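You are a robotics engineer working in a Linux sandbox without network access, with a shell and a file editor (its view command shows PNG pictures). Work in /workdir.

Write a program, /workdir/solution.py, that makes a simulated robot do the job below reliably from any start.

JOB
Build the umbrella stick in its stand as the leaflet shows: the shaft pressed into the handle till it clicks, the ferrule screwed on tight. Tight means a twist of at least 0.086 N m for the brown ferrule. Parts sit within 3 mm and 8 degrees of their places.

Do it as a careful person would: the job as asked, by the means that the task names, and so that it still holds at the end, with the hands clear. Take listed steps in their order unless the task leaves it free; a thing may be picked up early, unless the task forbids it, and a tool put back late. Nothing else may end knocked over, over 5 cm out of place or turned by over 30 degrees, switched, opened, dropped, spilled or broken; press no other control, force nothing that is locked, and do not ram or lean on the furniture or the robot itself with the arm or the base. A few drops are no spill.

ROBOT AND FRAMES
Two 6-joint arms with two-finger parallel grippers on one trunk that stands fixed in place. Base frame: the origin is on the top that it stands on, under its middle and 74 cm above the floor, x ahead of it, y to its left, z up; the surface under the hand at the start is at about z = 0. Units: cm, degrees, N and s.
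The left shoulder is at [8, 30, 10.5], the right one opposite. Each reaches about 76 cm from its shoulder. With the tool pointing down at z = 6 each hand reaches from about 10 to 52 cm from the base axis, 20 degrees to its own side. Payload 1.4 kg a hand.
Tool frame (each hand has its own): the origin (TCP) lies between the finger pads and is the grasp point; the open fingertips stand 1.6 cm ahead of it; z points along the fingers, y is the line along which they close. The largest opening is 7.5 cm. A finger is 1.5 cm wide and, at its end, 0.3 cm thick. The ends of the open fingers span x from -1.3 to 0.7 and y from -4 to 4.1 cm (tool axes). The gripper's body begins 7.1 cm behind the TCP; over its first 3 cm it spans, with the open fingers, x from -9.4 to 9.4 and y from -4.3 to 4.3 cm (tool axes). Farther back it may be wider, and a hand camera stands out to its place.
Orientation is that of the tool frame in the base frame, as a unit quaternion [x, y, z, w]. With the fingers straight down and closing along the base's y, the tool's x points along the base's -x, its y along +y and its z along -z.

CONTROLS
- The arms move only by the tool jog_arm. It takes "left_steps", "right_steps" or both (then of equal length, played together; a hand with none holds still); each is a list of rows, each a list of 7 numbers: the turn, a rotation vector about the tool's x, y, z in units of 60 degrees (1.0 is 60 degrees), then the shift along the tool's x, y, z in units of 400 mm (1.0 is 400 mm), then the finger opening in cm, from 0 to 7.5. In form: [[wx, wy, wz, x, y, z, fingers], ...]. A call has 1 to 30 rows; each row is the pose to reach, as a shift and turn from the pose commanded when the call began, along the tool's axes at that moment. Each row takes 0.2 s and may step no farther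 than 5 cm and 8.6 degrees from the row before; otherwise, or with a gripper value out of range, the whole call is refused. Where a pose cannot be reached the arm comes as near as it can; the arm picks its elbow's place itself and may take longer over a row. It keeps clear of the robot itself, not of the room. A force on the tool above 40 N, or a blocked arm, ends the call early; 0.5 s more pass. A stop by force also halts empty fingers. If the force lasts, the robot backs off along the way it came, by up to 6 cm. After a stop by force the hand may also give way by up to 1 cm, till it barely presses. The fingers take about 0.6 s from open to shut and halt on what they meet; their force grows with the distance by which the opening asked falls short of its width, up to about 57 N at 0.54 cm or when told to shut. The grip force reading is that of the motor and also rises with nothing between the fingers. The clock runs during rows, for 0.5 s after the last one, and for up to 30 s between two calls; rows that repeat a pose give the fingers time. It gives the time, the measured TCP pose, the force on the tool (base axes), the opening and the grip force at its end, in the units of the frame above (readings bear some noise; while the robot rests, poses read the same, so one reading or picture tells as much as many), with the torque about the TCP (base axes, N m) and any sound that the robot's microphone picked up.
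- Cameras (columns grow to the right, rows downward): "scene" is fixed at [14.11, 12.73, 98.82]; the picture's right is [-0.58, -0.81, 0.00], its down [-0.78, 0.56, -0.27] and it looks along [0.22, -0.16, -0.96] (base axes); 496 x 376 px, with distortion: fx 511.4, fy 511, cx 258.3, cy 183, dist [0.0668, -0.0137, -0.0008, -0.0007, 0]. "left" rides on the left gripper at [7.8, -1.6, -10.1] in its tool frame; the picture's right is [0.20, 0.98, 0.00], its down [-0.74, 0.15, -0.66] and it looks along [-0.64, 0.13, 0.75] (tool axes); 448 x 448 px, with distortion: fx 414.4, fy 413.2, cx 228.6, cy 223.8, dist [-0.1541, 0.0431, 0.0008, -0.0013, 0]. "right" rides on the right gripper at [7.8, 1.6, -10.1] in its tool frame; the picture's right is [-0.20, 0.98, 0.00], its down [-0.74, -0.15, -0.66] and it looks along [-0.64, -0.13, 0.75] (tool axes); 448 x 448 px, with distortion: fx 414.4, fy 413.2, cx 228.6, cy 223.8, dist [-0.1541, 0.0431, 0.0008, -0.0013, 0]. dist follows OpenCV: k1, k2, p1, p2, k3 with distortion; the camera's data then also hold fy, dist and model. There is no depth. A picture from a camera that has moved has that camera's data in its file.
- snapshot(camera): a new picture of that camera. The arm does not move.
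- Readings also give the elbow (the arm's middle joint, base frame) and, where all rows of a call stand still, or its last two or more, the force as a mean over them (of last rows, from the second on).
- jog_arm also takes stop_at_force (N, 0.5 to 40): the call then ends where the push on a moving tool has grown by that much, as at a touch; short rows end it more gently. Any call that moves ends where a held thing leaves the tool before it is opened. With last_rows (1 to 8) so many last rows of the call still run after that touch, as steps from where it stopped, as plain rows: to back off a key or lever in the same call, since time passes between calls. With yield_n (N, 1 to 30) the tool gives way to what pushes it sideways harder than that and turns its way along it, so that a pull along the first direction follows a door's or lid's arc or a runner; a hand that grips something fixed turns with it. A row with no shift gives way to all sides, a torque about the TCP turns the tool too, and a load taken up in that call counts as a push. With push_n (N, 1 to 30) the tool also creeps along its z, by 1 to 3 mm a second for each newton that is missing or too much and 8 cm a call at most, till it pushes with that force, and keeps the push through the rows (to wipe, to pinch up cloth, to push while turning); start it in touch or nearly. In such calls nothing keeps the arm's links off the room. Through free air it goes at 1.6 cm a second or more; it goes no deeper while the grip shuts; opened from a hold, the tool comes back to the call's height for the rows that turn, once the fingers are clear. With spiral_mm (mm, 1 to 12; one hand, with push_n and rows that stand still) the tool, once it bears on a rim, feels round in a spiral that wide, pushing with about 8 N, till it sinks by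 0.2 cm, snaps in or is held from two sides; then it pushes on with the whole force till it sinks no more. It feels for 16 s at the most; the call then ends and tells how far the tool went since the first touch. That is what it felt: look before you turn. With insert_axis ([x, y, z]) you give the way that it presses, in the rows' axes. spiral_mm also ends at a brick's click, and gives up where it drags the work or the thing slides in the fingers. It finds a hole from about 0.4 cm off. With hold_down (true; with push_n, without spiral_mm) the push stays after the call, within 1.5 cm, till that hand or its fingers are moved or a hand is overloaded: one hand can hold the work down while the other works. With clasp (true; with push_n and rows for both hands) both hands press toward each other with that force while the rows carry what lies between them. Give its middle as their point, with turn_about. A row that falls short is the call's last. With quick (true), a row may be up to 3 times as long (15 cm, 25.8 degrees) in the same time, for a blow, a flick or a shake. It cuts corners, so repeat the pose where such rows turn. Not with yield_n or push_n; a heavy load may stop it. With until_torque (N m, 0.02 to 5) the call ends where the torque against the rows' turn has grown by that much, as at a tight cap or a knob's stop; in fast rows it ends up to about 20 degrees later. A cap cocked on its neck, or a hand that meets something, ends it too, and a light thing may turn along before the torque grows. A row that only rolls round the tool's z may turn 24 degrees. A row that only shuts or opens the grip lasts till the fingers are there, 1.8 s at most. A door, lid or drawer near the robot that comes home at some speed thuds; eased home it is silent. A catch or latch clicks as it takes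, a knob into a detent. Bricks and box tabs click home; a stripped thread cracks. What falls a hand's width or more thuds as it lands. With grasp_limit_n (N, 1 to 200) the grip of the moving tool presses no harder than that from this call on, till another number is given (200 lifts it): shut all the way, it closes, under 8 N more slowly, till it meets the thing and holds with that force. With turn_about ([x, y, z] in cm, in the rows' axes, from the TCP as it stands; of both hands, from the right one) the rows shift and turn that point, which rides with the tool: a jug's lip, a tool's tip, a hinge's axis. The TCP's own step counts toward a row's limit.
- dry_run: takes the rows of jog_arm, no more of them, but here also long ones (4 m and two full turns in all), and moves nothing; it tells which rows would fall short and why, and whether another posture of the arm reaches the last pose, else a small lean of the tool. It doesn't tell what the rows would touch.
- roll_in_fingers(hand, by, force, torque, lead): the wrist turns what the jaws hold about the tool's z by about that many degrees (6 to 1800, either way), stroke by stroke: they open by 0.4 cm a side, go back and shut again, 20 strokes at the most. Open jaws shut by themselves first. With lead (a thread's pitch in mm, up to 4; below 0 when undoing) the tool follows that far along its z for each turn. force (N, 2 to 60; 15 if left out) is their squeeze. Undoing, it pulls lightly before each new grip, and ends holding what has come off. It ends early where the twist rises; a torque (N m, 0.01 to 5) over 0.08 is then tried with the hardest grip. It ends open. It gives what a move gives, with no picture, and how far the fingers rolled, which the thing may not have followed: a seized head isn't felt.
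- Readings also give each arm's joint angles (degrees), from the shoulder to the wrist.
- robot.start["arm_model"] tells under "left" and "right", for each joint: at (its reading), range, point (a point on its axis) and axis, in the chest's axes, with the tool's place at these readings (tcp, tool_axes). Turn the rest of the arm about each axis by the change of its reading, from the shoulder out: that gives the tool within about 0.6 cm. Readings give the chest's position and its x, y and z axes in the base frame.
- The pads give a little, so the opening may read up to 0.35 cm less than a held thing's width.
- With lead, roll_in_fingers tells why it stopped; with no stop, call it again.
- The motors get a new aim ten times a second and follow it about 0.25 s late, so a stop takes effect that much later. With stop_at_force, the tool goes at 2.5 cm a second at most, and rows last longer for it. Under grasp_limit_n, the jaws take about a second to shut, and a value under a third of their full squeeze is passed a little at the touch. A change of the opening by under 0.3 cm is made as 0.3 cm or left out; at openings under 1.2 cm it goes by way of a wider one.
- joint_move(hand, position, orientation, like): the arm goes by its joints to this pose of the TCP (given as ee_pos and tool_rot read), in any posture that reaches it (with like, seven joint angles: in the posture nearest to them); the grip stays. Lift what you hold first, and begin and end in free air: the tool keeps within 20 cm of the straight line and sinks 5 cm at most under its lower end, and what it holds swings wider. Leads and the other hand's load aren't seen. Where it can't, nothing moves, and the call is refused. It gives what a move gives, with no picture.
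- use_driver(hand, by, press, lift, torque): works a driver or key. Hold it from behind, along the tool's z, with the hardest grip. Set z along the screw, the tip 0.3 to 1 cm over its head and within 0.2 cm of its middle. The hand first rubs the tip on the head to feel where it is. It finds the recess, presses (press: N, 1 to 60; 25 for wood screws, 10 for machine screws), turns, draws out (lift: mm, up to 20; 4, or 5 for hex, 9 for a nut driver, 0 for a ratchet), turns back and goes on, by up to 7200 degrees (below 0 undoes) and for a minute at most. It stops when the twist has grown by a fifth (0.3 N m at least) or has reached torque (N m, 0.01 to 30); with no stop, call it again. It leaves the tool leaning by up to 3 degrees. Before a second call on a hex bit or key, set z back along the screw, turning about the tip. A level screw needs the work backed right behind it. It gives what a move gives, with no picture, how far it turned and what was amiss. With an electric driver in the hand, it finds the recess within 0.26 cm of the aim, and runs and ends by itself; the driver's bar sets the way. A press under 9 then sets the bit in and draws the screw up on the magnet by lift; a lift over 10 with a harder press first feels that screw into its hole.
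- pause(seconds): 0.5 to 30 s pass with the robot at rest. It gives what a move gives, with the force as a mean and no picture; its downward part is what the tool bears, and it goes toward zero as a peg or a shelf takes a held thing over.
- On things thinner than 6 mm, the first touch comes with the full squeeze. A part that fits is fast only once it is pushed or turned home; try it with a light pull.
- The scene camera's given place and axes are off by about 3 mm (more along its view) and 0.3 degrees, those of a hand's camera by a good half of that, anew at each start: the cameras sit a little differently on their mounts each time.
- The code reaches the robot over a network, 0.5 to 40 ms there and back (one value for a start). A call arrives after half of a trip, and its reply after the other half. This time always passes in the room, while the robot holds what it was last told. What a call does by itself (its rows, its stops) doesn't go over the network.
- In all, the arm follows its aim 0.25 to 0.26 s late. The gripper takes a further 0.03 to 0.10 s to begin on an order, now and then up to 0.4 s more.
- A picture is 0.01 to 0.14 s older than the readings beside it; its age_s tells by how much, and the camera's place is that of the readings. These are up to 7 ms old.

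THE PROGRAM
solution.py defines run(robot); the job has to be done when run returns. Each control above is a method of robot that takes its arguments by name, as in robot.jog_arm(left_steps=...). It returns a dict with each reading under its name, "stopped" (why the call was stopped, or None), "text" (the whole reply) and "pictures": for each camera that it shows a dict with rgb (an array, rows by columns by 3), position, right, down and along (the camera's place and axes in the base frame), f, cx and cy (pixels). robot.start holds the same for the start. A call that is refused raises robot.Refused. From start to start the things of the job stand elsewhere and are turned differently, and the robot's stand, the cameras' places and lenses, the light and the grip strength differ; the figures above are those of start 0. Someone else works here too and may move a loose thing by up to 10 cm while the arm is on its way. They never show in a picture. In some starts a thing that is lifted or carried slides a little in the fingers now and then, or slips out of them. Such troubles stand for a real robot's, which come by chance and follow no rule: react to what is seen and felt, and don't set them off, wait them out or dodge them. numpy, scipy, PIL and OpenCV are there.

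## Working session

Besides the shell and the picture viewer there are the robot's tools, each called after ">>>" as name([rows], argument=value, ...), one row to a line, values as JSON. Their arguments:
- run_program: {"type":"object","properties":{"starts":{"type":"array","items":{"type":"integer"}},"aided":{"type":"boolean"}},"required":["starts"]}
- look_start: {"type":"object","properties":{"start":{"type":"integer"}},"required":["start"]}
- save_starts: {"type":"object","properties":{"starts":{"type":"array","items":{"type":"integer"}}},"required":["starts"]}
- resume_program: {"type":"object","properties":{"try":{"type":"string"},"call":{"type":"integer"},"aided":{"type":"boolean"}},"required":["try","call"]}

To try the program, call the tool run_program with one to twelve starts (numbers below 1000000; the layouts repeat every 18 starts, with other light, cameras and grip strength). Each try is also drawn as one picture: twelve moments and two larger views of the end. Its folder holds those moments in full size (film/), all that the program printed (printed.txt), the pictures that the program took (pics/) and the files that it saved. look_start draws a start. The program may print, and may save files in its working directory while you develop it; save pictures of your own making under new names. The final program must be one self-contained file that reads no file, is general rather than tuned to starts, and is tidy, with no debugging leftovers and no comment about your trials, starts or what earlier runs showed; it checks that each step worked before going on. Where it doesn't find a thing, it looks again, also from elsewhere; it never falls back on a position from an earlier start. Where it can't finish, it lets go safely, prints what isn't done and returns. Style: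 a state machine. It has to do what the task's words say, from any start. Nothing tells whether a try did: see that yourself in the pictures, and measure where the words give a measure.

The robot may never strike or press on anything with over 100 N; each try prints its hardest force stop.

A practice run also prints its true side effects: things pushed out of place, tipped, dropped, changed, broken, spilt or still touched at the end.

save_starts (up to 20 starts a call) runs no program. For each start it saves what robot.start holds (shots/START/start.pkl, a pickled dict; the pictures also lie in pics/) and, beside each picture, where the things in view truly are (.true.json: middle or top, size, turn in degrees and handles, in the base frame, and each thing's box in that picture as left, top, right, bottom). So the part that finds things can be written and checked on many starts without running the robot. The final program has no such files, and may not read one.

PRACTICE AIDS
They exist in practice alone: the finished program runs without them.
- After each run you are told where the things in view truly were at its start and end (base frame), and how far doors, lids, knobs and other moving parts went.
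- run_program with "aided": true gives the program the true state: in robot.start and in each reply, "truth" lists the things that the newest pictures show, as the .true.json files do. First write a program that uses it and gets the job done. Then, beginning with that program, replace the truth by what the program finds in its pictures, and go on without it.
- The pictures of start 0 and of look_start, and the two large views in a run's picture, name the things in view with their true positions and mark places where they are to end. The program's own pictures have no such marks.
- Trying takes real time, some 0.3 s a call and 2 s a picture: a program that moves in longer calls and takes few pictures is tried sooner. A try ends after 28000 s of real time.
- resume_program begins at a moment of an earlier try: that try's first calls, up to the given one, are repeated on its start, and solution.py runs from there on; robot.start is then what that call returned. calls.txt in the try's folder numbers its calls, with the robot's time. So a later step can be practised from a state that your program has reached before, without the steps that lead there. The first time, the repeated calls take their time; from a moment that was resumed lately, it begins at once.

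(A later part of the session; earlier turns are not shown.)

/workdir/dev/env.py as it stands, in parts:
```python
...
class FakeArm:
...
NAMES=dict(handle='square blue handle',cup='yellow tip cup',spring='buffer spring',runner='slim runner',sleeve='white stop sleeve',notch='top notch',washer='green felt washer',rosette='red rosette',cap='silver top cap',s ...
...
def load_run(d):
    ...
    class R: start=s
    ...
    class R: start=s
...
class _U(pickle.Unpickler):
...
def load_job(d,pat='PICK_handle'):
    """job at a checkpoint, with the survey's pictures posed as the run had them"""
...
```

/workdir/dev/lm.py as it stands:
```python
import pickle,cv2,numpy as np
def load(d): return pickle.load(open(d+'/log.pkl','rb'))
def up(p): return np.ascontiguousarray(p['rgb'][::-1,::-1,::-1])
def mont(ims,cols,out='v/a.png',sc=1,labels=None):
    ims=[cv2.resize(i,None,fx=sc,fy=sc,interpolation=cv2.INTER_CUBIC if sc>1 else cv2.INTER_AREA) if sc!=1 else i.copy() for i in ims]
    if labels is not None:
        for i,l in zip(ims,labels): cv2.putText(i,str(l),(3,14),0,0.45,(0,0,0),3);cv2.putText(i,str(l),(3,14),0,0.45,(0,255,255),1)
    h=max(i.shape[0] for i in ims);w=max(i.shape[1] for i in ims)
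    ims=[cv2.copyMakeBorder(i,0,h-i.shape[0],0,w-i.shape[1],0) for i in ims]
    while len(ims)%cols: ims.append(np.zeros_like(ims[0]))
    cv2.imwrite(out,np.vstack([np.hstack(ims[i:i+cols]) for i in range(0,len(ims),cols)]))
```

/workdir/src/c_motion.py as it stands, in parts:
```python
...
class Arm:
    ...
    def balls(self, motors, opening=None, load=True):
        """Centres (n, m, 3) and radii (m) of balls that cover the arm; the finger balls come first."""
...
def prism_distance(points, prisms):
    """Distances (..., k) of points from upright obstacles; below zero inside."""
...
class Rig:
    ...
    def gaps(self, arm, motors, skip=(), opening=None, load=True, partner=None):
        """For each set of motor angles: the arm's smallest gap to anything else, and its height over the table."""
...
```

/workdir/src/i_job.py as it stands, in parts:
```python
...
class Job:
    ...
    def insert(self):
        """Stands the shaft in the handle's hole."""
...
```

```bash
cd /workdir; for s in 391 394 396 398; do echo "--- $s"; grep -e DROP -e "way up" -e lifted -e "resting" -e TROUBLE -e SKIP runs/035_start$s/log.txt | grep -v -e "let go" -e "slipped out" | sed -e 's/  */ /g' -e 's/^\[\([0-9]*\) [0-9]*s\]/\1/' -e 's/lifted [0-9]* /lifted /' | cut -c1-90 | tr '\n' '|' ; echo; done
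```

```text
--- 391
89 lifted 2.94 0.68 <29.4 27.5 7.7 t0 y146>|90 DROP handle [32.3 7.65 11.07]|120 lifted 2.97 0.79 <35.5 6.5 6.7 t90 y90>|120 resting place [14.44 -2.32 1.5 ] [0.56 0.83 0. ] -0.6379175856358607|143 TROUBLE it is not where it was seen |165 lifted 2.94 0.84 <22.1 -0.7 6.3 t90 y158>|209 lifted 0.66 0.6 <36.6 17.7 17.4 t1 y-90>|277 lifted 3.72 0.45 <31.5 3.8 6.3 t1 y-13>|278 DROP cup [32.17 3.98 22.13]|0 way up cup -0.233 0|302 lifted 3.75 0.64 <32.0 6.2 5.7 t5 y10>|365 lifted 1.14 0.41 <39.8 -0.6 6.2 t1 y71>|413 lifted 2.22 0.76 <23.6 -5.6 5.7 t83 y107>|414 DROP runner [31.76 -1.83 26.4 ]|449 lifted 1.53 0.57 <36.7 -4.6 6.5 t1 y-180>|449 resting place [16. -8. 0.] [-0. -0. 1.] 15.18646496148103|458 TROUBLE no hand can get at it |470 TROUBLE no hand can get at it |0 way up runner -0.275 83|503 lifted 2.19 0.63 <46.1 -0.5 6.4 t82 y162>|503 resting place [15.29 -2.08 1.11] [0.32 0.95 0. ] 14.18625216194222|0 way up runner -0.286 83|525 lifted 2.19 0.6 <15.6 -0.5 5.8 t83 y151>|588 lifted 1.29 0.55 <43.1 -25.0 5.8 t0 y-176>|652 lifted 2.31 0.77 <38.2 24.1 5.5 t0 y-65>|653 DROP notch [33.05 2.76 23.06]|0 way up notch 0.053 0|0 way up notch -0.049 179|687 lifted 2.34 0.64 <37.2 14.5 6.7 t179 y39>|687 resting place [16. -0. 1.3] [ 0. 0. -1.] 30.070431173208988|0 way up notch -0.018 46|708 lifted 2.28 0.39 <15.6 -0.5 5.5 t180 y23>|712 TROUBLE a straight move is out of reach |714 resting place [16. -0. 0.] [-0. 0. 1.] 1.749889309069686|0 way up notch -0.013 48|737 lifted 2.34 0.39 <15.7 -0.1 5.3 t179 y-18>|741 TROUBLE a straight move is out of reach |743 TROUBLE it sits in the fingers so that it cannot be brought to the stand |744 resting place [16. -0. 0.] [0. 0. 1.] 8.064808928499183|0 way up notch 0.074 0|0 way up notch -0.056 179|783 lifted 2.28 0.39 <15.4 0.3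 5.4 t177 y68>|783 resting place [15.79 0.61 1.16] [ 0.32 -0.95 0.01] 61.0|0 way up notch -0.049 91|812 lifted 2.31 0.52 <15.4 0.6 5.6 t91 y18>|864 lifted 2.76 0.48 <38.2 -12.4 5.8 t2 y-87>|865 DROP washer [29.5 -2.76 23.12]|879 TROUBLE no hand can get at it |899 lifted 2.73 0.39 <28.2 -6.0 5.5 t154 y51>|903 TROUBLE a straight move is out of reach |905 TROUBLE it sits in the fingers so that it cannot be brought to the stand |906 resting place [14. 8. 0.01] [-0.01 -0. 1. ] 9.305184851420798|928 lifted 2.7 0.6 <13.8 8.1 5.0 t180 y70>|986 lifted 3.63 0.66 <23.5 17.4 6.6 t1 y-91>|1026 lifted 3.12 0.38 <25.5 -19.3 6.1 t1 y-88>|1027 DROP cap [ 28.94 -14.63 19.1 ]|0 way up cap -0.072 0|1054 lifted 3.12 0.31 <29.0 -14.9 6.2 t0 y-91>|1091 lifted 1.53 0.41 <16.0 -8.0 6.5 t1 y-141>|
--- 394
84 lifted 2.96 0.52 <29.5 29.9 7.8 t0 y50>|122 lifted 0.66 0.59 <30.3 16.0 18.1 t1 y-81>|199 lifted 3.72 0.74 <11.1 -13.8 5.4 t1 y-68>|200 DROP cup [ 17.22 -16.33 14.31]|0 way up cup 0.004 0|268 lifted 3.77 0.34 <17.0 -23.2 5.5 t158 y42>|384 TROUBLE it is not to be seen on the stand |449 lifted 1.16 0.41 <41.6 -3.6 5.4 t1 y90>|450 DROP spring [36.69 0.42 21.93]|542 lifted 1.21 0.5 <36.6 -0.2 5.3 t91 y30>|613 lifted 2.21 0.67 <28.9 -3.9 8.0 t0 y31>|614 DROP runner [26.72 -7.63 16.75]|0 way up runner -0.279 85|639 lifted 2.18 0.54 <24.0 -5.5 5.7 t83 y-167>|684 TROUBLE it is not to be seen on the stand |782 lifted 1.28 0.7 <17.1 -22.5 5.2 t1 y45>|783 DROP sleeve [35.38 -7.69 16.29]|861 TROUBLE it is not to be seen |943 TROUBLE no hand can get at it |1035 TROUBLE it is not where it was seen |1147 TROUBLE it is not to be seen |1239 TROUBLE it is not to be seen |1351 TROUBLE no hand can get at it |1351 SKIPPED sleeve|1372 lifted 2.33 0.7 <20.6 25.4 4.2 t1 y163>|1373 DROP notch [27.55 17.58 15.78]|0 way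 up notch -0.133 0|1405 lifted 2.31 0.66 <27.3 17.5 6.5 t0 y157>|1439 lifted 2.7 0.48 <35.9 -10.8 6.9 t3 y-89>|1484 lifted 3.66 0.59 <17.4 14.0 6.5 t1 y-81>|1524 lifted 3.15 0.35 <23.1 -17.3 6.3 t2 y-88>|1525 DROP cap [30.22 -5.9 21.96]|0 way up cap 0.085 0|0 way up cap -0.005 179|1558 lifted 3.08 0.8 <31.4 -11.2 6.3 t178 y121>|1558 resting place [15.86 -2.39 1.59] [0.34 0.93 0.1 ] 61.00000000000001|1568 TROUBLE it did not stay where it was put |0 way up cap 0.112 0|0 way up cap 0.001 178|1597 TROUBLE the fingers did not close on it |0 way up cap 0.107 0|0 way up cap -0.007 177|1626 TROUBLE the fingers did not close on it |1626 SKIPPED cap|1648 lifted 1.55 0.28 |
--- 396
86 lifted 2.92 0.61 <47.7 10.1 7.3 t1 y-24>|87 DROP handle [43.44 5.09 9.78]|111 lifted 2.92 0.66 <45.8 0.7 7.1 t1 y-10>|149 lifted 0.66 0.54 <39.0 23.3 17.6 t1 y-93>|205 lifted 3.71 0.65 <28.5 8.7 5.9 t0 y-40>|206 DROP cup [34.06 5.71 24.78]|260 TROUBLE it is not to be seen |308 TROUBLE it is not to be seen |0 way up cup 0.011 42|370 TROUBLE the fingers did not close on it |419 TROUBLE it is not to be seen |465 TROUBLE no hand can get at it |512 TROUBLE it is not to be seen |512 SKIPPED cup|525 lifted 1.21 0.45 <49.3 28.5 6.1 t0 y-7>|569 lifted 2.18 0.67 <18.5 1.1 6.7 t0 y-62>|631 lifted 1.29 0.71 <11.2 -12.2 5.8 t1 y-56>|632 DROP sleeve [ 21.47 -11.47 11.57]|661 lifted 1.29 0.82 <27.9 -10.0 5.0 t90 y-90>|713 lifted 2.3 0.76 <37.4 19.2 6.3 t0 y34>|714 DROP notch [31.52 12.15 20.26]|0 way up notch -0.059 90|741 lifted 2.3 0.64 <43.5 27.0 5.6 t91 y-83>|822 lifted 2.73 0.6 <45.2 -7.0 6.4 t2 y-83>|894 lifted 3.67 0.56 <25.8 23.5 6.0 t1 y-93>|933 lifted 3.16 0.33 <33.0 -14.4 6.1 t2 y-82>|934 DROP cap [ 34.15 -12.76 7.59]|0 way up cap -0.083 31|959 lifted 3.16 0.4 <34.1 -12.7 6.6 t21 y-79>|985 TROUBLE a straight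 move is out of reach |986 TROUBLE it sits in the fingers so that it cannot be brought to the stand |986 resting place [22.03 -0.01 0.11] [-0.07 0.02 1. ] 23.338396804887093|0 way up cap -0.017 0|1010 lifted 3.12 0.28 <21.9 -0.3 5.1 t0 y-56>|1046 lifted 1.52 0.26 <42.8 7.5 6.3 t1 y154>|1047 DROP ferrule [42.01 10.36 16.42]|1103 TROUBLE no hand can get at it |1165 lifted 1.52 0.31 <49.1 -1.9 4.8 t89 y13>|
--- 398
88 lifted 2.95 0.6 <43.3 13.4 7.8 t0 y-150>|130 lifted 0.67 0.61 <33.9 20.9 18.0 t1 y-96>|188 lifted 3.74 0.64 <46.4 2.3 5.7 t0 y34>|189 DROP cup [36.25 2.99 28.17]|0 way up cup 0.323 0|0 way up cup -0.305 180|223 lifted 3.75 0.44 <51.7 10.3 5.3 t180 y159>|223 resting place [18. -2. 1.8] [-0. 0. -1.] 30.263524006653267|0 way up cup 0.339 0|0 way up cup -0.344 176|261 lifted 3.71 0.67 <18.1 -2.1 5.6 t179 y103>|261 resting place [17.64 -2.83 1.88] [0.4 0.92 0.02] 60.999999999999986|271 TROUBLE it did not stay where it was put |0 way up cup -0.349 0|291 lifted 3.75 0.57 <17.1 -5.0 5.8 t0 y126>|348 lifted 1.13 0.36 <45.8 8.3 6.1 t0 y-180>|418 lifted 2.19 0.56 <22.2 -11.7 6.8 t0 y55>|419 DROP runner [29.97 -6.58 20.18]|0 way up runner -0.278 0|444 lifted 2.19 0.51 <30.4 -6.0 7.9 t0 y71>|506 TROUBLE it is not where it was seen |534 lifted 1.28 0.53 <53.0 -28.6 5.4 t1 y60>|535 DROP sleeve [39.93 0.64 23.03]|562 lifted 1.27 0.61 <39.3 13.2 5.2 t91 y-42>|610 lifted 2.32 0.63 <20.1 15.8 5.8 t1 y35>|611 DROP notch [38.56 8.88 24.13]|624 TROUBLE no hand can get at it |0 way up notch -0.119 93|653 lifted 2.3 0.65 <37.3 11.2 5.8 t90 y147>|697 lifted 2.74 0.37 <41.4 -7.3 6.3 t4 y-90>|758 lifted 3.66 0.57 <20.8 22.2 5.9 t2 y-96>|759 DROP rosette [29.87 16.64 15.87]|787 lifted 3.64 0.71 <29.5 16.8 5.2 t1 y-105>|831 lifted 3.1 0.38 <28.4 -13.3 6.5 t1 y-93>|832 DROP cap [ 24.24 -15.42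 11.28]|0 way up cap -0.088 26|861 lifted 3.1 0.41 <24.1 -14.8 5.3 t25 y-98>|905 lifted 1.54 0.45 <21.8 4.4 6.4 t1 y-14>|
```

```bash
cd /workdir; sed -n '/DROP cap/,/SKIPPED cap/p' runs/035_start394/log.txt | grep -v -e hints -e fixture -e "==" -e settle | sed -e 's/  */ /g' | cut -c1-140 | head -40; echo; sed -n '/DROP sleeve/,/SKIPPED sleeve/p' runs/035_start394/log.txt | grep -e "verify" -e glance -e grasp | grep -v " 0\.[01][0-9]* \[" | sed -e 's/  */ /g' | cut -c1-140 | head -20; cat > dev/t_r.py <<'E'
import sys;sys.path.insert(0,'/workdir/dev')
from env import *
s,V,X=load_run('035_start394')
for v in V[::1]:
    for t in v.rec['truth'] or []:
        if t['name']==NAMES['sleeve'] and v.call>783: print(v.call,t['centre'],t['tilt']);break
    else: continue
    break
job,s,V,X=load_job('035_start400','RECOVER_handle')
f=sorted(glob.glob('/workdir/runs/035_start400/ck_*RECOVER_handle*'))[-1]
from env import _U
job=_U(open(f,'rb')).load()[0];rig=job.rig;a=rig.right;R=a.refused;a.refused=[]
for q in R[:6]:
    c,r=a.balls(q);d=prism_distance(c[0],rig.obstacles['robot'])-r[:,None];d[-8:,:2]=9
    k=np.unravel_index(d.argmin(),d.shape);print(q,rig.gaps(a,q),k,len(r),d.min(0),c[0][k[0]])
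E
OMP_NUM_THREADS=1 python dev/t_r.py | head
```

```text
[1525 3381s] DROP cap [30.22 -5.9 21.96]
[1526 3383s] REPLY None ['heard: thud']
[1529 3388s] TROUBLE let go 
[1529 3388s] TROUBLE it slipped out of the fingers 
[1538 3410s] verify cap [ 32.02 -11.06 1.32] 2 0.81 [ 31.93 -10.88 1.52] [ 0. -0. 1.]
[1538 3410s] grasp right True 7.5 lean 32 world 32 az 37 open 4.9 [ 31.93 -10.88 1.1 ]
[1542 3418s] glance 145 0.49 [0.08 0.08 0.14] [-0. 0. -0.02] <31.4 -11.0 1.3 t180 y129>
[1545 3421s] glance 146 0.46 [0. 0.01 0.02] [-0. 0. -2.29] <31.4 -11.0 1.3 t180 y129>
[0 0s] way up cap 0.085 0
[1546 3425s] grasp right False 4.9 lean 145 world -35 az 155 open 4.9 [ 32.01 -10.79 2.1 ]
[1550 3435s] glance 147 0.82 [-0.12 -0.13 -0.02] [-0.07 -0.12 0.29] <31.4 -11.0 1.3 t180 y129>
[1552 3437s] glance 148 0.82 [-0.02 -0.01 -0. ] [-1.2 0.9 0.65] <31.4 -11.0 1.3 t180 y129>
[0 0s] way up cap -0.005 179
[1556 3443s] gripped 3.08 10.7
[1558 3447s] lifted 149 3.08 0.8 <31.4 -11.2 6.3 t178 y121>
[1558 3447s] resting place [15.86 -2.39 1.59] [0.34 0.93 0.1 ] 61.00000000000001
[1568 3476s] verify cap [16. -2. 1.63] 2 0.13 [15.93 -0.22 1.65] [0.55 0.57 0.61]
[1568 3476s] TROUBLE it did not stay where it was put 
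[1576 3498s] verify cap [16.45 1.19 0.42] 2 0.87 [16.51 0.88 0.51] [ 0. -0. 1.]
[1576 3498s] grasp right True 7.5 lean 32 world 32 az 69 open 4.9 [16.51 0.88 0.09]
[1582 3515s] glance 150 0.52 [-0.14 0.4 0.4 ] [-0. 0. -1.05] <16.0 1.2 0.4 t180 y60>
[1585 3518s] glance 151 0.5 [-0.01 -0.02 -0.03] [-0. 0. -1.3] <16.0 1.2 0.4 t180 y60>
[0 0s] way up cap 0.112 0
[1586 3522s] grasp left False 7.5 lean 151 world -29 az 43 open 4.9 [16.37 1.26 1.31]
[1591 3536s] glance 152 0.53 [-0.02 -0.1 -0. ] [-0.37 -0.04 -0.21] <16.0 1.2 0.4 t180 y60>
[1594 3540s] glance 153 0.56 [0.01 0.01 0. ] [-1.91 -0.95 -0.38] <16.0 1.2 0.4 t180 y60>
[0 0s] way up cap 0.001 178
[1597 3545s] gripped 1.94 0.1
[1597 3545s] TROUBLE the fingers did not close on it 
[1605 3567s] verify cap [16.1 0.87 0.42] 2 0.87 [16.26 0.57 0.46] [-0. -0. 1.]
[1605 3567s] grasp right True 7.5 lean 32 world 32 az 68 open 4.9 [16.26 0.57 0.04]
[1611 3584s] glance 154 0.51 [-0.19 0.42 0.41] [-0. 0. 0.48] <15.7 0.9 0.4 t180 y57>
[1614 3587s] glance 155 0.49 [-0.03 -0. -0.03] [-0. 0. -0.28] <15.7 0.9 0.4 t180 y57>
[0 0s] way up cap 0.107 0
[1615 3591s] grasp left False 4.9 lean 151 world -29 az 33 open 4.9 [16.05 0.99 1.26]
[1620 3605s] glance 156 0.58 [-0.06 -0.1 -0. ] [-1.37 -0.55 -0.29] <15.7 0.9 0.4 t180 y57>
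[1622 3607s] glance 157 0.6 [ 0.04 -0.03 -0. ] [-1.69 -0.41 0.9 ] <15.7 0.9 0.4 t180 y57>
[0 0s] way up cap -0.007 177
[1626 3614s] gripped 1.67 0.1
[1626 3614s] TROUBLE the fingers did not close on it 

[798 1568s] verify sleeve [35.68 -1.08 1.1 ] 2 0.26 [33.83 0.6 1.6 ] [-0. 0. 1.]
[872 1774s] verify sleeve [35.68 -1.08 1.1 ] 2 0.24 [33.81 0.61 1.51] [-0. -0. 1.]
[874 1780s] verify sleeve [33.81 0.61 1.51] 2 0.28 [33.75 1.57 1.69] [ 0.99 0.09 -0.12]
[899 1852s] verify sleeve [33.6 2.28 1.9 ] 3 0.32 [33.32 2.75 1.07] [ 0.87 0.42 -0.26]
[973 2049s] verify sleeve [30.67 -4.99 1.48] 2 0.35 [29.55 -5.01 2.21] [ 0. -0. 1.]
[975 2055s] verify sleeve [29.55 -5.01 2.21] 2 0.36 [30.56 -4.68 1.85] [ 0. -0. 1.]
[1017 2170s] verify sleeve [33.6 2.39 1.48] 3 0.39 [32.23 1.51 2.19] [0. 0. 1.]
[1030 2212s] grasp right True 7.5 lean 44 world 44 az 72 open 3.1 [30.56 -4.68 0.75]
[1035 2221s] glance 113 0.3 [0.54 0.31 1.16] [-0. -0. -0.38] <29.5 -3.8 1.9 t180 y-46>
[1180 2621s] verify sleeve [29.86 3.36 1.48] 2 0.32 [30.2 1.67 2.21] [-0. -0. 1.]
[1189 2650s] verify sleeve [32.98 3.68 1.48] 2 0.2 [34.01 3.96 1.99] [-0. -0. 1.]
[1224 2752s] verify sleeve [29.32 -4.73 1.48] 3 0.33 [29.94 -3.79 1.93] [-0. -0. 1.]
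[1314 3006s] verify sleeve [ 9.65 32.83 0.68] 2 0.35 [ 9.56 32.3 1.68] [0. 0. 1.]
[1333 3052s] verify sleeve [33.54 2.27 1.48] 3 0.31 [32.42 1.43 2.17] [ 0. -0. 1.]
791 [29.5, -3.8, 1.9] 180
[ 99.92  -8.14 133.98  59.64 121.62 -76.43] (array([2.14]), array([6.42])) (np.int64(85), np.int64(4)) 86 [9.   3.17 2.44 3.08 2.14] [ 2.09 -8.65 26.79]
[100.34  -8.96 134.17  61.1  121.63 -76.69] (array([2.34]), array([6.63])) (np.int64(85), np.int64(4)) 86 [9.   2.69 2.83 3.52 2.34] [ 1.98 -8.95 26.99]
[100.43  -8.93 134.15  61.11 121.64 -76.74] (array([2.32]), array([6.63])) (np.int64(85), np.int64(4)) 86 [9.   2.69 2.81 3.51 2.32] [ 1.94 -8.94 26.99]
[ 99.69  -7.7  133.68  59.78 121.9  -77.11] (array([2.01]), array([6.44])) (np.int64(85), np.int64(4)) 86 [9.   3.21 2.42 3.08 2.01] [ 2.15 -8.47 26.76]
[100.09  -8.58 133.89  59.64 121.92 -77.45] (array([2.23]), array([6.63])) (np.int64(85), np.int64(4)) 86 [9.   3.18 2.54 3.08 2.23] [ 2.05 -8.78 26.97]
[100.17  -8.57 133.93  59.63 121.92 -77.5 ] (array([2.22]), array([6.62])) (np.int64(85), np.int64(4)) 86 [9.   3.17 2.52 3.08 2.22] [ 2.02 -8.79 26.95]
```

```bash
cd /workdir && wc -l src/*.py && ls dev | head -80 && ls runs | tail -8
```

```text
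   242 src/a_base.py
   132 src/b_shapes.py
   373 src/c_motion.py
   103 src/d_calib.py
   139 src/e_fit.py
   351 src/f_find.py
   387 src/g_bench.py
   192 src/h_plan.py
   585 src/i_job.py
    72 src/y_debug.py
  2576 total
align_bench.py
align_test.py
ba.py
bind_stats.py
build.py
cal_test.py
drift_stats.py
drop.py
ed.py
enter_stats.py
env.py
episodes.py
fing.py
fit.py
fits.py
fix_test.py
foot_bench.py
foot_test.py
foot_test2.py
glance2.py
glance_stats.py
hang_stats.py
holder_test.py
ident2.py
ident_stats.py
inv_stats.py
kin0.py
kin1.py
level_test.py
lg.sh
lm.py
mock.py
mont.py
mount_stats.py
move_test.py
plan_test.py
play.py
plot.py
profile.py
scout_test.py
self_fit.py
self_fit2.py
self_fit3.py
self_test.py
self_test2.py
shaft_stats.py
slack.py
slides.py
stiff.py
survey_stats.py
t1.py
t2.py
t3.py
t4.py
t5.py
t6.py
t7.py
t_b2.py
t_b3.py
t_bundle.py
t_fing.py
t_fing2.py
t_flat.py
t_notch.py
t_nudge.py
t_nudge2.py
t_own.py
t_r.py
t_s.py
t_trk2.py
t_trk3.py
tilt_stats.py
track_bench.py
trk.py
trkshow.py
tune_shape.py
ver_stats.py
x_probe.py
x_probe2.py
x_thorough.py
034_start385
034_start386
035_start391
035_start393
035_start394
035_start396
035_start398
035_start400
```

```bash
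cd /workdir && cat src/c_motion.py
```

```text
# ------------------------------------------------------------------------------ arms in motion

OPEN = 7.5
TRAVEL_FLOOR = 6.0
FRICTION = np.array([0.35, 1.0, 0.85, 1.0, 0.65, 0.7])        # degrees that a moving joint trails its aim
STIFFNESS = np.array([1.4, 1.4, 1.4, 0.16, 0.16, 0.16])       # N m per degree between aim and joint
BREAKAWAY = np.array([0.55, 1.45, 1.2, 1.3, 0.9, 1.05])       # smallest pulse that moves a resting joint

FINGER_BALLS = np.array([(x, radius, z, radius) for z, radius, xs in (
    (1.38, 0.22, (-0.35, 0.1, 0.5)), (0.7, 0.27, (-0.9, -0.25, 0.45)), (0.0, 0.33, (-1.5, -0.6, 0.4)),
    (-1.0, 0.5, (-2.3, -1.0, 0.25)), (-2.2, 0.7, (-3.2, -1.6, 0.0)), (-3.6, 0.95, (-4.4, -2.3, -0.2)),
    (-5.8, 1.3, (-8.3, -6.3, -4.3, -2.3, -0.5))) for x in xs])
BODY_BALLS = np.array(
    [(x, y, -8.0, 1.25) for x in (-8.6, -6.5, -4.4, -2.3, -0.3) for y in (-3.2, -1.1, 1.1, 3.2)]
    + [(-4.4, 0, z, 3.2) for z in (-11, -14, -17, -20)] + [(-8.3, 0, -9.8, 1.7), (-8.4, 0, -16.6, 3.4)])
CAMERA_BALLS = np.array([(x, 0.2 * x, -12 + 0.08 * x, 0.8) for x in (0, 1.7, 3.4, 5.1, 6.8)]
                        + [(8.7, 1.8, -11.1, 1.6)])
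TRUNK = [(0, 5.6, 5.5), (0, 3.4, 15), (-3, 3.4, 100)]           # x, radius, top
SPACING = 2.0                                                   # kept between the arms


class Arm:
    """What is known of one arm: its readings, its aim, its friction and what it holds."""

    def __init__(self, hand, start):
        self.hand, self.nominal = hand, Chain(hand, start)
        self.slack = np.zeros(6)
        self.lag = np.array([-FRICTION, FRICTION])
        self.pulse = np.array([BREAKAWAY, BREAKAWAY])
        self.grip = OPEN
        self.load, self.refused = None, []
        self.q = None
        self.read(start)
        self.aim = self.q.copy()
        self.nominal_mount = inverse(self.nominal.frames(self.q)[0]) @ View(start["pictures"][hand]).pose
        self.chain, self.mount = copy.copy(self.nominal), self.nominal_mount

    def read(self, reply):
        """Takes the motor angles from a reply, sharpened by the finer readings of the tool's pose."""
        q = np.delete(np.array(reply[self.hand + "_joint angles"], float), 2)
        tool = self.nominal.frames(q)[0]
        rotation = Rotation.from_quat(reply[self.hand + "_tool_rot"]).as_matrix()
        miss = np.r_[reply[self.hand + "_ee_pos"] - tool[:3, 3], turn_of(rotation @ tool[:3, :3].T), np.zeros(6)]
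        weight = 1 / np.repeat([0.008, 0.06, 0.035, 0.035], 3)
        system = np.vstack([self.nominal.twists(q, tool[:3, 3]), np.eye(6)])
        q += np.linalg.lstsq(system * weight[:, None], miss * weight, rcond=None)[0]
        if self.q is not None:
            self.slack = np.clip(self.slack - (q - self.q), -PLAY, PLAY)
        self.q = q
        self.opening = reply[self.hand + "_grip_width"]
        self.force, self.torque = (np.array(reply[self.hand + key], float) for key in ("_force", "_torque"))

    @property
    def links(self):
        return self.chain.links(self.q) + self.slack

    @property
    def tool(self):
        return self.chain.frames(self.links)[0]

    @property
    def rest(self):
        """The aim, relative to the joints, at which friction holds them best."""
        return self.lag.mean(0)

    def rows(self, aims, grips):
        start = inverse(self.chain.frames(self.aim)[0])
        steps = [start @ tool for tool in self.chain.frames(np.array(aims))[0]]
        return [[*map(float, turn_of(s[:3, :3]) / 60), *map(float, s[:3, 3] / 40), float(grip)]
                for s, grip in zip(steps, grips)]

    def shoulder(self, motors):
        return self.chain.frames(motors)[1][..., :2, :].mean(-2)

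    def balls(self, motors, opening=None, load=True):
        """Centres (n, m, 3) and radii (m) of balls that cover the arm; the finger balls come first."""
        motors = np.atleast_2d(motors)
        tools, p, _ = self.chain.frames(motors + self.chain.links(motors[0]) - motors[0])
        finger = FINGER_BALLS + [0, (opening or max(self.opening, self.grip)) / 2, 0, 0]
        local = [finger, finger * [1, -1, 1, 1], BODY_BALLS, CAMERA_BALLS * [1, self.chain.side, 1, 1]]
        if load and self.load is not None:
            covering = self.load.shape.balls
            local.append(np.c_[carry(self.load.place, covering[:, :3]), covering[:, 3]])
        local = np.vstack(local)
        centres = local[:, :3] @ tools[:, :3, :3].transpose(0, 2, 1) + tools[:, None, :3, 3]
        links = [p[:, j] + share * (p[:, j + 1] - p[:, j]) for j in (1, 2) for share in (0.25, 0.5, 0.75, 1.0)]
        return np.concatenate([centres, np.stack(links, 1)], 1), np.r_[local[:, 3], 4.5, 4.5, 4.5, 6, 4.5, 4.5, 4.5, 4.5]


def prism(place, half=(0.0, 0.0), radius=0.0, top=0.0):
    """An upright obstacle: a rectangle with rounded corners that reaches up to a height."""
    return [place[0, 3], place[1, 3], *unit(place[:2, 0] + 1e-9), *half, radius, top]


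def prism_distance(points, prisms):
    """Distances (..., k) of points from upright obstacles; below zero inside."""
    x, y, c, s, half_x, half_y, radius, top = np.asarray(prisms, float).T
    dx, dy = points[..., :1] - x, points[..., 1:2] - y
    u, v = abs(c * dx + s * dy) - half_x, abs(c * dy - s * dx) - half_y
    side = np.hypot(np.maximum(u, 0), np.maximum(v, 0)) + np.minimum(np.maximum(u, v), 0) - radius
    over = points[..., 2:] - top
    return np.hypot(np.maximum(side, 0), np.maximum(over, 0)) + np.minimum(np.maximum(side, over), 0)


class Rig:
    """Both arms, moved through a room whose obstacles are known."""

    def __init__(self, robot):
        self.robot = robot
        self.left, self.right = self.arms = [Arm(hand, robot.start) for hand in ("left", "right")]
        self.heard, self.random = "", np.random.default_rng(0)
        self.leeway = 0.0       # how far a hand may enter the wide berth that the arms' base plates are given
        self.reset()

    def reset(self):
        """Forgets the calibration and the room."""
        for arm in self.arms:
            arm.chain, arm.mount = copy.copy(arm.nominal), arm.nominal_mount
        bases = [prism(pose(arm.chain.base), (0, 7.1), 4.8, 7.8) for arm in self.arms]
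        self.obstacles = {"robot": bases + [prism(pose([x, 0, 0]), radius=radius, top=top) for x, radius, top in TRUNK]}
        self.wall, self.scene_error, self.tints = None, np.eye(4), {}

    def other(self, arm):
        return self.right if arm is self.left else self.left

    # -- talking to the robot

    def take(self, reply):
        for arm in self.arms:
            arm.read(reply)
        self.heard += " ".join(line for line in reply["text"].splitlines() if "sound" in line or "heard" in line)
        self.note(reply)  #DBG
        return reply

    def send(self, arm, aims, grips=None, **options):
        """Plays a list of motor aims, one row each."""
        grips = [arm.grip] * len(aims) if grips is None else grips
        aims, rows = np.clip(aims, arm.chain.low + 0.3, arm.chain.high - 0.3), []
        for before, aim, grip in zip([arm.aim, *aims], aims, grips):
            a, b = arm.chain.frames([before, aim])[0]
            pieces = int(max(norm(b[:3, 3] - a[:3, 3]) / 4.7, norm(turn_of(b[:3, :3] @ a[:3, :3].T)) / 8.2)) + 1
            rows += [(between, grip) for between in np.linspace(before, aim, pieces + 1)[1:]]
        aims, grips = zip(*rows)
        for first in range(0, len(aims), 30):
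            part = slice(first, first + 30)
            try:
                reply = self.robot.jog_arm(**{arm.hand + "_steps": arm.rows(aims[part], grips[part])}, **options)
            except self.robot.Refused as refusal:
                raise Trouble(f"a move was refused: {refusal}")
            self.take(reply)
            arm.aim, arm.grip = np.array(aims[part][-1]), grips[part][-1]
            AIMS[self.calls] = arm.hand, arm.aim.copy(), options  #DBG
            if reply["stopped"] or "out of reach" in reply["text"]:
                arm.refused += [aims[part][int(row) - 1] for row in re.findall(r"\(row (\d+):", reply["text"])]
                self.regain(arm)
                raise Trouble(f"a move ended early: {reply['stopped'] or 'out of reach'}")

    def regain(self, arm):
        """After a move that ended early, makes the aim known again by setting it to where the arm is."""
        arm.aim = arm.q.copy()
        tool = arm.nominal.frames(arm.aim)[0]
        try:
            self.take(self.robot.joint_move(hand=arm.hand, position=tool[:3, 3].tolist(),
                                            orientation=Rotation.from_matrix(tool[:3, :3]).as_quat().tolist()))
        except self.robot.Refused:
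            pass

    def snapshot(self, arm=None):
        camera = arm.hand if arm else "scene"
        reply = self.robot.snapshot(camera=camera)
        self.truth = reply.get("truth")  #DBG
        picture = reply["pictures"][camera]
        view = View(picture)
        view.arm, view.tint = arm, self.tints.get(camera, view.tint)
        view.tools = {a.hand: a.tool for a in self.arms}
        view.openings = {a.hand: a.opening for a in self.arms}
        if arm:
            view.motors, view.slack = arm.q.copy(), arm.slack.copy()
            view.pose = arm.tool @ arm.mount
        else:
            view.pose = self.scene_error @ view.pose
        self.keep(view, picture)  #DBG
        return view

    # -- moving against friction

    def follow(self, arm, path, speed=2.0, learn=True, **options):
        """Runs along a path of motor angles at `speed` cm a row, with the aim ahead by each joint's friction."""
        path = np.vstack([arm.q, path])
        dense = np.vstack([np.linspace(a, b, int(abs(b - a).max()) + 2) for a, b in zip(path, path[1:])])
        changes = np.diff(arm.chain.frames(dense)[0], axis=0)
        steps = np.max([norm(changes[:, :3, 3], axis=1), 0.55 * deg(norm(changes[:, :3, :3], axis=(1, 2))) / np.sqrt(2),
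                        0.5 * norm(np.diff(dense, axis=0), axis=1)], 0)
        length = np.r_[0, np.cumsum(steps)]
        count = int(length[-1] / speed) + 3
        pace = np.minimum(np.minimum(np.arange(count), np.arange(count)[::-1] * 0.7) + 0.6, 2.0)
        while length[-1] * pace.max() / pace.sum() > speed * 1.1:
            pace = np.insert(pace, pace.argmax(), pace.max())
        marks = np.r_[0, np.cumsum(pace)] / pace.sum() * length[-1]
        points = np.array([np.interp(marks, length, joint) for joint in dense.T]).T
        drift, aims, furthest = np.zeros(6), [], points[0]
        for point in points[1:]:
            drift = np.where(abs(point - furthest) > 0.12, np.sign(point - furthest), drift)
            furthest = np.where((point - furthest) * drift > 0, point, furthest)
            aims.append(point + np.select([drift < 0, drift > 0], arm.lag, arm.rest))
        self.send(arm, aims + aims[-1:], **options)
        if learn:
            for j in np.flatnonzero(abs(points[-1] - points[max(-6, -len(points))]) > 1.0):
                way = int(drift[j] > 0)
                trailing = np.clip((arm.aim[j] - arm.q[j]) * drift[j], -0.3, 2.0) * drift[j]
                arm.lag[way, j] += 0.25 * (trailing - arm.lag[way, j])

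    def straight(self, arm, goal, start=None):
        """Motor angles along the straight line to a tool pose, or None if some lie out of reach."""
        start = arm.chain.tool(arm.q) if start is None else start
        count = int(max(norm(goal[:3, 3] - start[:3, 3]), norm(turn_of(goal[:3, :3] @ start[:3, :3].T)) / 5)) + 1
        path = [arm.chain.motors(blend(start, goal, (k + 1) / count), 0.3) for k in range(count)]
        return None if any(q is None for q in path) else np.array(path)

    def slide(self, arm, goal, speed=0.8, **options):
        path = self.straight(arm, goal)
        if path is None:
            raise Trouble("a straight move is out of reach")
        self.follow(arm, path, speed, **options)

    def draw(self, arm, shift, speed):
        """Moves the tool straight by a shift, or by as much of it as is in reach."""
        for share in (1.0, 0.8, 0.6, 0.4):
            path = self.straight(arm, moved(arm.tool, share * shift))
            if path is not None:
                return self.follow(arm, path, speed)

    def nudge(self, arm, change):
        """Moves resting joints by fractions of a degree: a short pulse of the aim breaks them loose."""
        way, joints = (change > 0).astype(int), np.arange(6)
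        size, before, slack = np.minimum(abs(change), 0.6), arm.q, arm.slack
        kick = np.sign(change) * (arm.pulse[way, joints] + 1.3 * size)
        landing = before + arm.rest + change
        self.send(arm, [np.where(size > 0, landing + kick - np.sign(change) * size, landing), landing])
        gone = (arm.q - before) * np.sign(change)
        arm.slack = np.where(abs(arm.q - before) > 0.15, -0.3 * PLAY * np.sign(arm.q - before), slack)
        NUDGES.append((arm.hand, before, change, kick, arm.rest, arm.q - before))  #DBG
        adjust = np.select([gone < 0.35 * abs(change), gone > 1.5 * abs(change) + 0.05], [0.14, -0.2], 0.0)
        arm.pulse[way, joints] = np.clip(arm.pulse[way, joints] + adjust * (size > 0), 0.4 * BREAKAWAY, 1.8 * BREAKAWAY)

    def settle(self, arm, goal, point=(0, 0, 0), within=(0.1, 0.1, 1.5, 2.0), course=UP, tries=12):
        """Nudges the tool until a point of it lies as at the goal pose. Returns the miss in tolerances.

        `within` allows a miss beside a course, in height, in tilt and in heading.
        """
        gauge = np.diag(1 / np.repeat(within, (2, 1, 2, 1)))
        gauge[:2, 2] = -course[:2] / course[2] / within[0]
        ease = np.array([0.12, 0.2, 0.25, 0.5, 0.6, 0.7])
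        for attempt in range(tries + 1):
            tool = arm.tool
            miss = gauge @ np.r_[carry(goal, point) - carry(tool, point), turn_of(goal[:3, :3] @ tool[:3, :3].T)]
            worst = max(norm(miss[:2]), abs(miss[2]), norm(miss[3:5]), abs(miss[5]))
            if worst <= 1 or attempt == tries:
                self.log("settle", attempt, worst.round(1)) if worst > 1 or attempt > 7 else None  #DBG
                return worst
            system = gauge @ arm.chain.twists(arm.links, carry(tool, point))
            change = np.zeros(6)
            for count in range(1, 7):
                options = []
                for joints in map(list, itertools.combinations(range(6), count)):
                    a = system[:, joints]
                    step = np.linalg.solve(a.T @ a + np.diag(0.01 / ease[joints] ** 2), a.T @ miss)
                    options.append((norm(miss - a @ step) + 0.1 * norm(step / ease[joints]), joints, step))
                cost, joints, step = min(options, key=lambda option: option[0])
                if norm(miss - system[:, joints] @ step) < 0.7 or count == 6:
                    change[joints] = step
                    break
            if abs(change).max() > 1.2:
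                self.follow(arm, [arm.q + change], 0.5)
            else:
                self.nudge(arm, change)

    def set_grip(self, arm, opening, **options):
        self.send(arm, [arm.q + arm.rest] * 3, [opening] * 3, **options)

    def squeeze(self, arm, newtons):
        self.set_grip(arm, 0.0, grasp_limit_n=newtons)
        self.set_grip(arm, 0.0)

    def clicked(self):
        return "snap" in self.heard or "click" in self.heard

    # -- keeping clear

    def gaps(self, arm, motors, skip=(), opening=None, load=True, partner=None):
        """For each set of motor angles: the arm's smallest gap to anything else, and its height over the table."""
        motors = np.atleast_2d(motors)
        centres, radii = arm.balls(motors, opening, load)
        prisms = [p for name, group in self.obstacles.items() if name not in skip for p in group]
        reach = prism_distance(centres, prisms)
        reach[..., :2] += self.leeway
        reach[:, -8:, :2] = np.inf
        gaps = reach.min(-1)
        if self.wall is not None:
            local = carry(inverse(self.wall), centres)
            gaps = np.minimum(gaps, np.maximum(local[..., 2], -local[..., 0]))
        other = self.other(arm)
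        partner = other.q if partner is None else partner
        theirs, their_radii = other.balls(partner)
        theirs, their_radii = np.vstack([theirs[0], other.shoulder(partner)]), np.r_[their_radii + SPACING, 6.2]
        squares = (centres ** 2).sum(-1)[..., None] + (theirs ** 2).sum(-1) - 2 * centres @ theirs.T
        between = np.sqrt(np.maximum(squares, 0)) - radii[:, None] - their_radii
        own = np.concatenate([arm.shoulder(motors)[:, None], centres[:, -8:-5]], 1)
        folded = norm(centres[:, :-8, None] - own[:, None], axis=-1) - radii[:-8, None] - (6.1, 5.5, 5.5, 5.5)
        refused = [abs(motors - q).max(1) / 8 for q in arm.refused]
        return (np.min([(gaps - radii).min(1), between.min((1, 2)), folded.min((1, 2)), *refused], 0),
                (centres[..., 2] - radii).min(1))

    def clearance(self, arm, motors, floor=0.0, **options):
        gaps, heights = self.gaps(arm, motors, **options)
        return min(gaps.min(), heights.min() - floor)

    def route(self, arm, goal, margin=2.0):
        """A path of motor angles to the goal that keeps clear of everything, or None."""
        ends = np.array(self.gaps(arm, [arm.q, goal]))[..., None]

        def free(a, b):
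            line = np.linspace(a, b, int(abs(b - a).max() / 1.5) + 2)
            away = np.array([abs(line - end).max(1) for end in (arm.q, goal)])
            need = np.minimum([[margin], [TRAVEL_FLOOR + margin]], (ends - 0.3 + [[[0.08]], [[0.15]]] * away).min(1))
            return np.all(np.array(self.gaps(arm, line)) >= need)

        if free(arm.q, goal):
            return [goal]
        low, high = arm.chain.low + 3, arm.chain.high - 3
        trees = [[[arm.q]], [[goal]]]
        for attempt in range(400):
            mine, theirs = trees[attempt % 2], trees[1 - attempt % 2]
            branch = mine[0 if attempt < 40 else self.random.integers(len(mine))]
            share = self.random.uniform(0, 0.6)
            point = branch[-1] + share * (theirs[0][0] - branch[-1])
            point += self.random.normal(size=6) * [10, 14, 14, 14, 4, 4] * self.random.uniform(0.4, 1.4) + [0, -10, 3, -3, 0, 0]
            point = np.clip(point, low, high)
            if not free(branch[-1], point):
                continue
            mine.append(branch + [point])
            for end in sorted(theirs, key=lambda b: abs(b[-1] - point).max())[:3]:
                if free(point, end[-1]):
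                    path = mine[-1] + end[::-1] if attempt % 2 == 0 else end + mine[-1][::-1]
                    for _ in range(3):
                        for k in range(1, len(path) - 1):
                            nearer = 0.65 * path[k] + 0.175 * (path[k - 1] + path[k + 1])
                            if free(path[k - 1], nearer) and free(nearer, path[k + 1]):
                                path[k] = nearer
                    return path[1:]
        return None

    def go(self, arm, goal):
        """Goes through free air to a set of motor angles, by a wider way if the robot refuses one. Returns whether it did."""
        for margin in (2.0, 3.5, 5.0):
            path = None if goal is None else self.route(arm, goal, margin) or self.route(arm, goal, 1.0)
            if path is None:
                break
            try:
                if abs(goal - arm.q).max() > 1:
                    self.follow(arm, path, 3.2)
                return True
            except Trouble as trouble:
                self.log("TRAVEL", trouble, np.array(path))  #DBG
                if "reach" not in str(trouble):
                    raise
        return False

    def travel(self, arm, goal):
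        if not self.go(arm, goal):
            raise Trouble("there is no free way for the arm")
```

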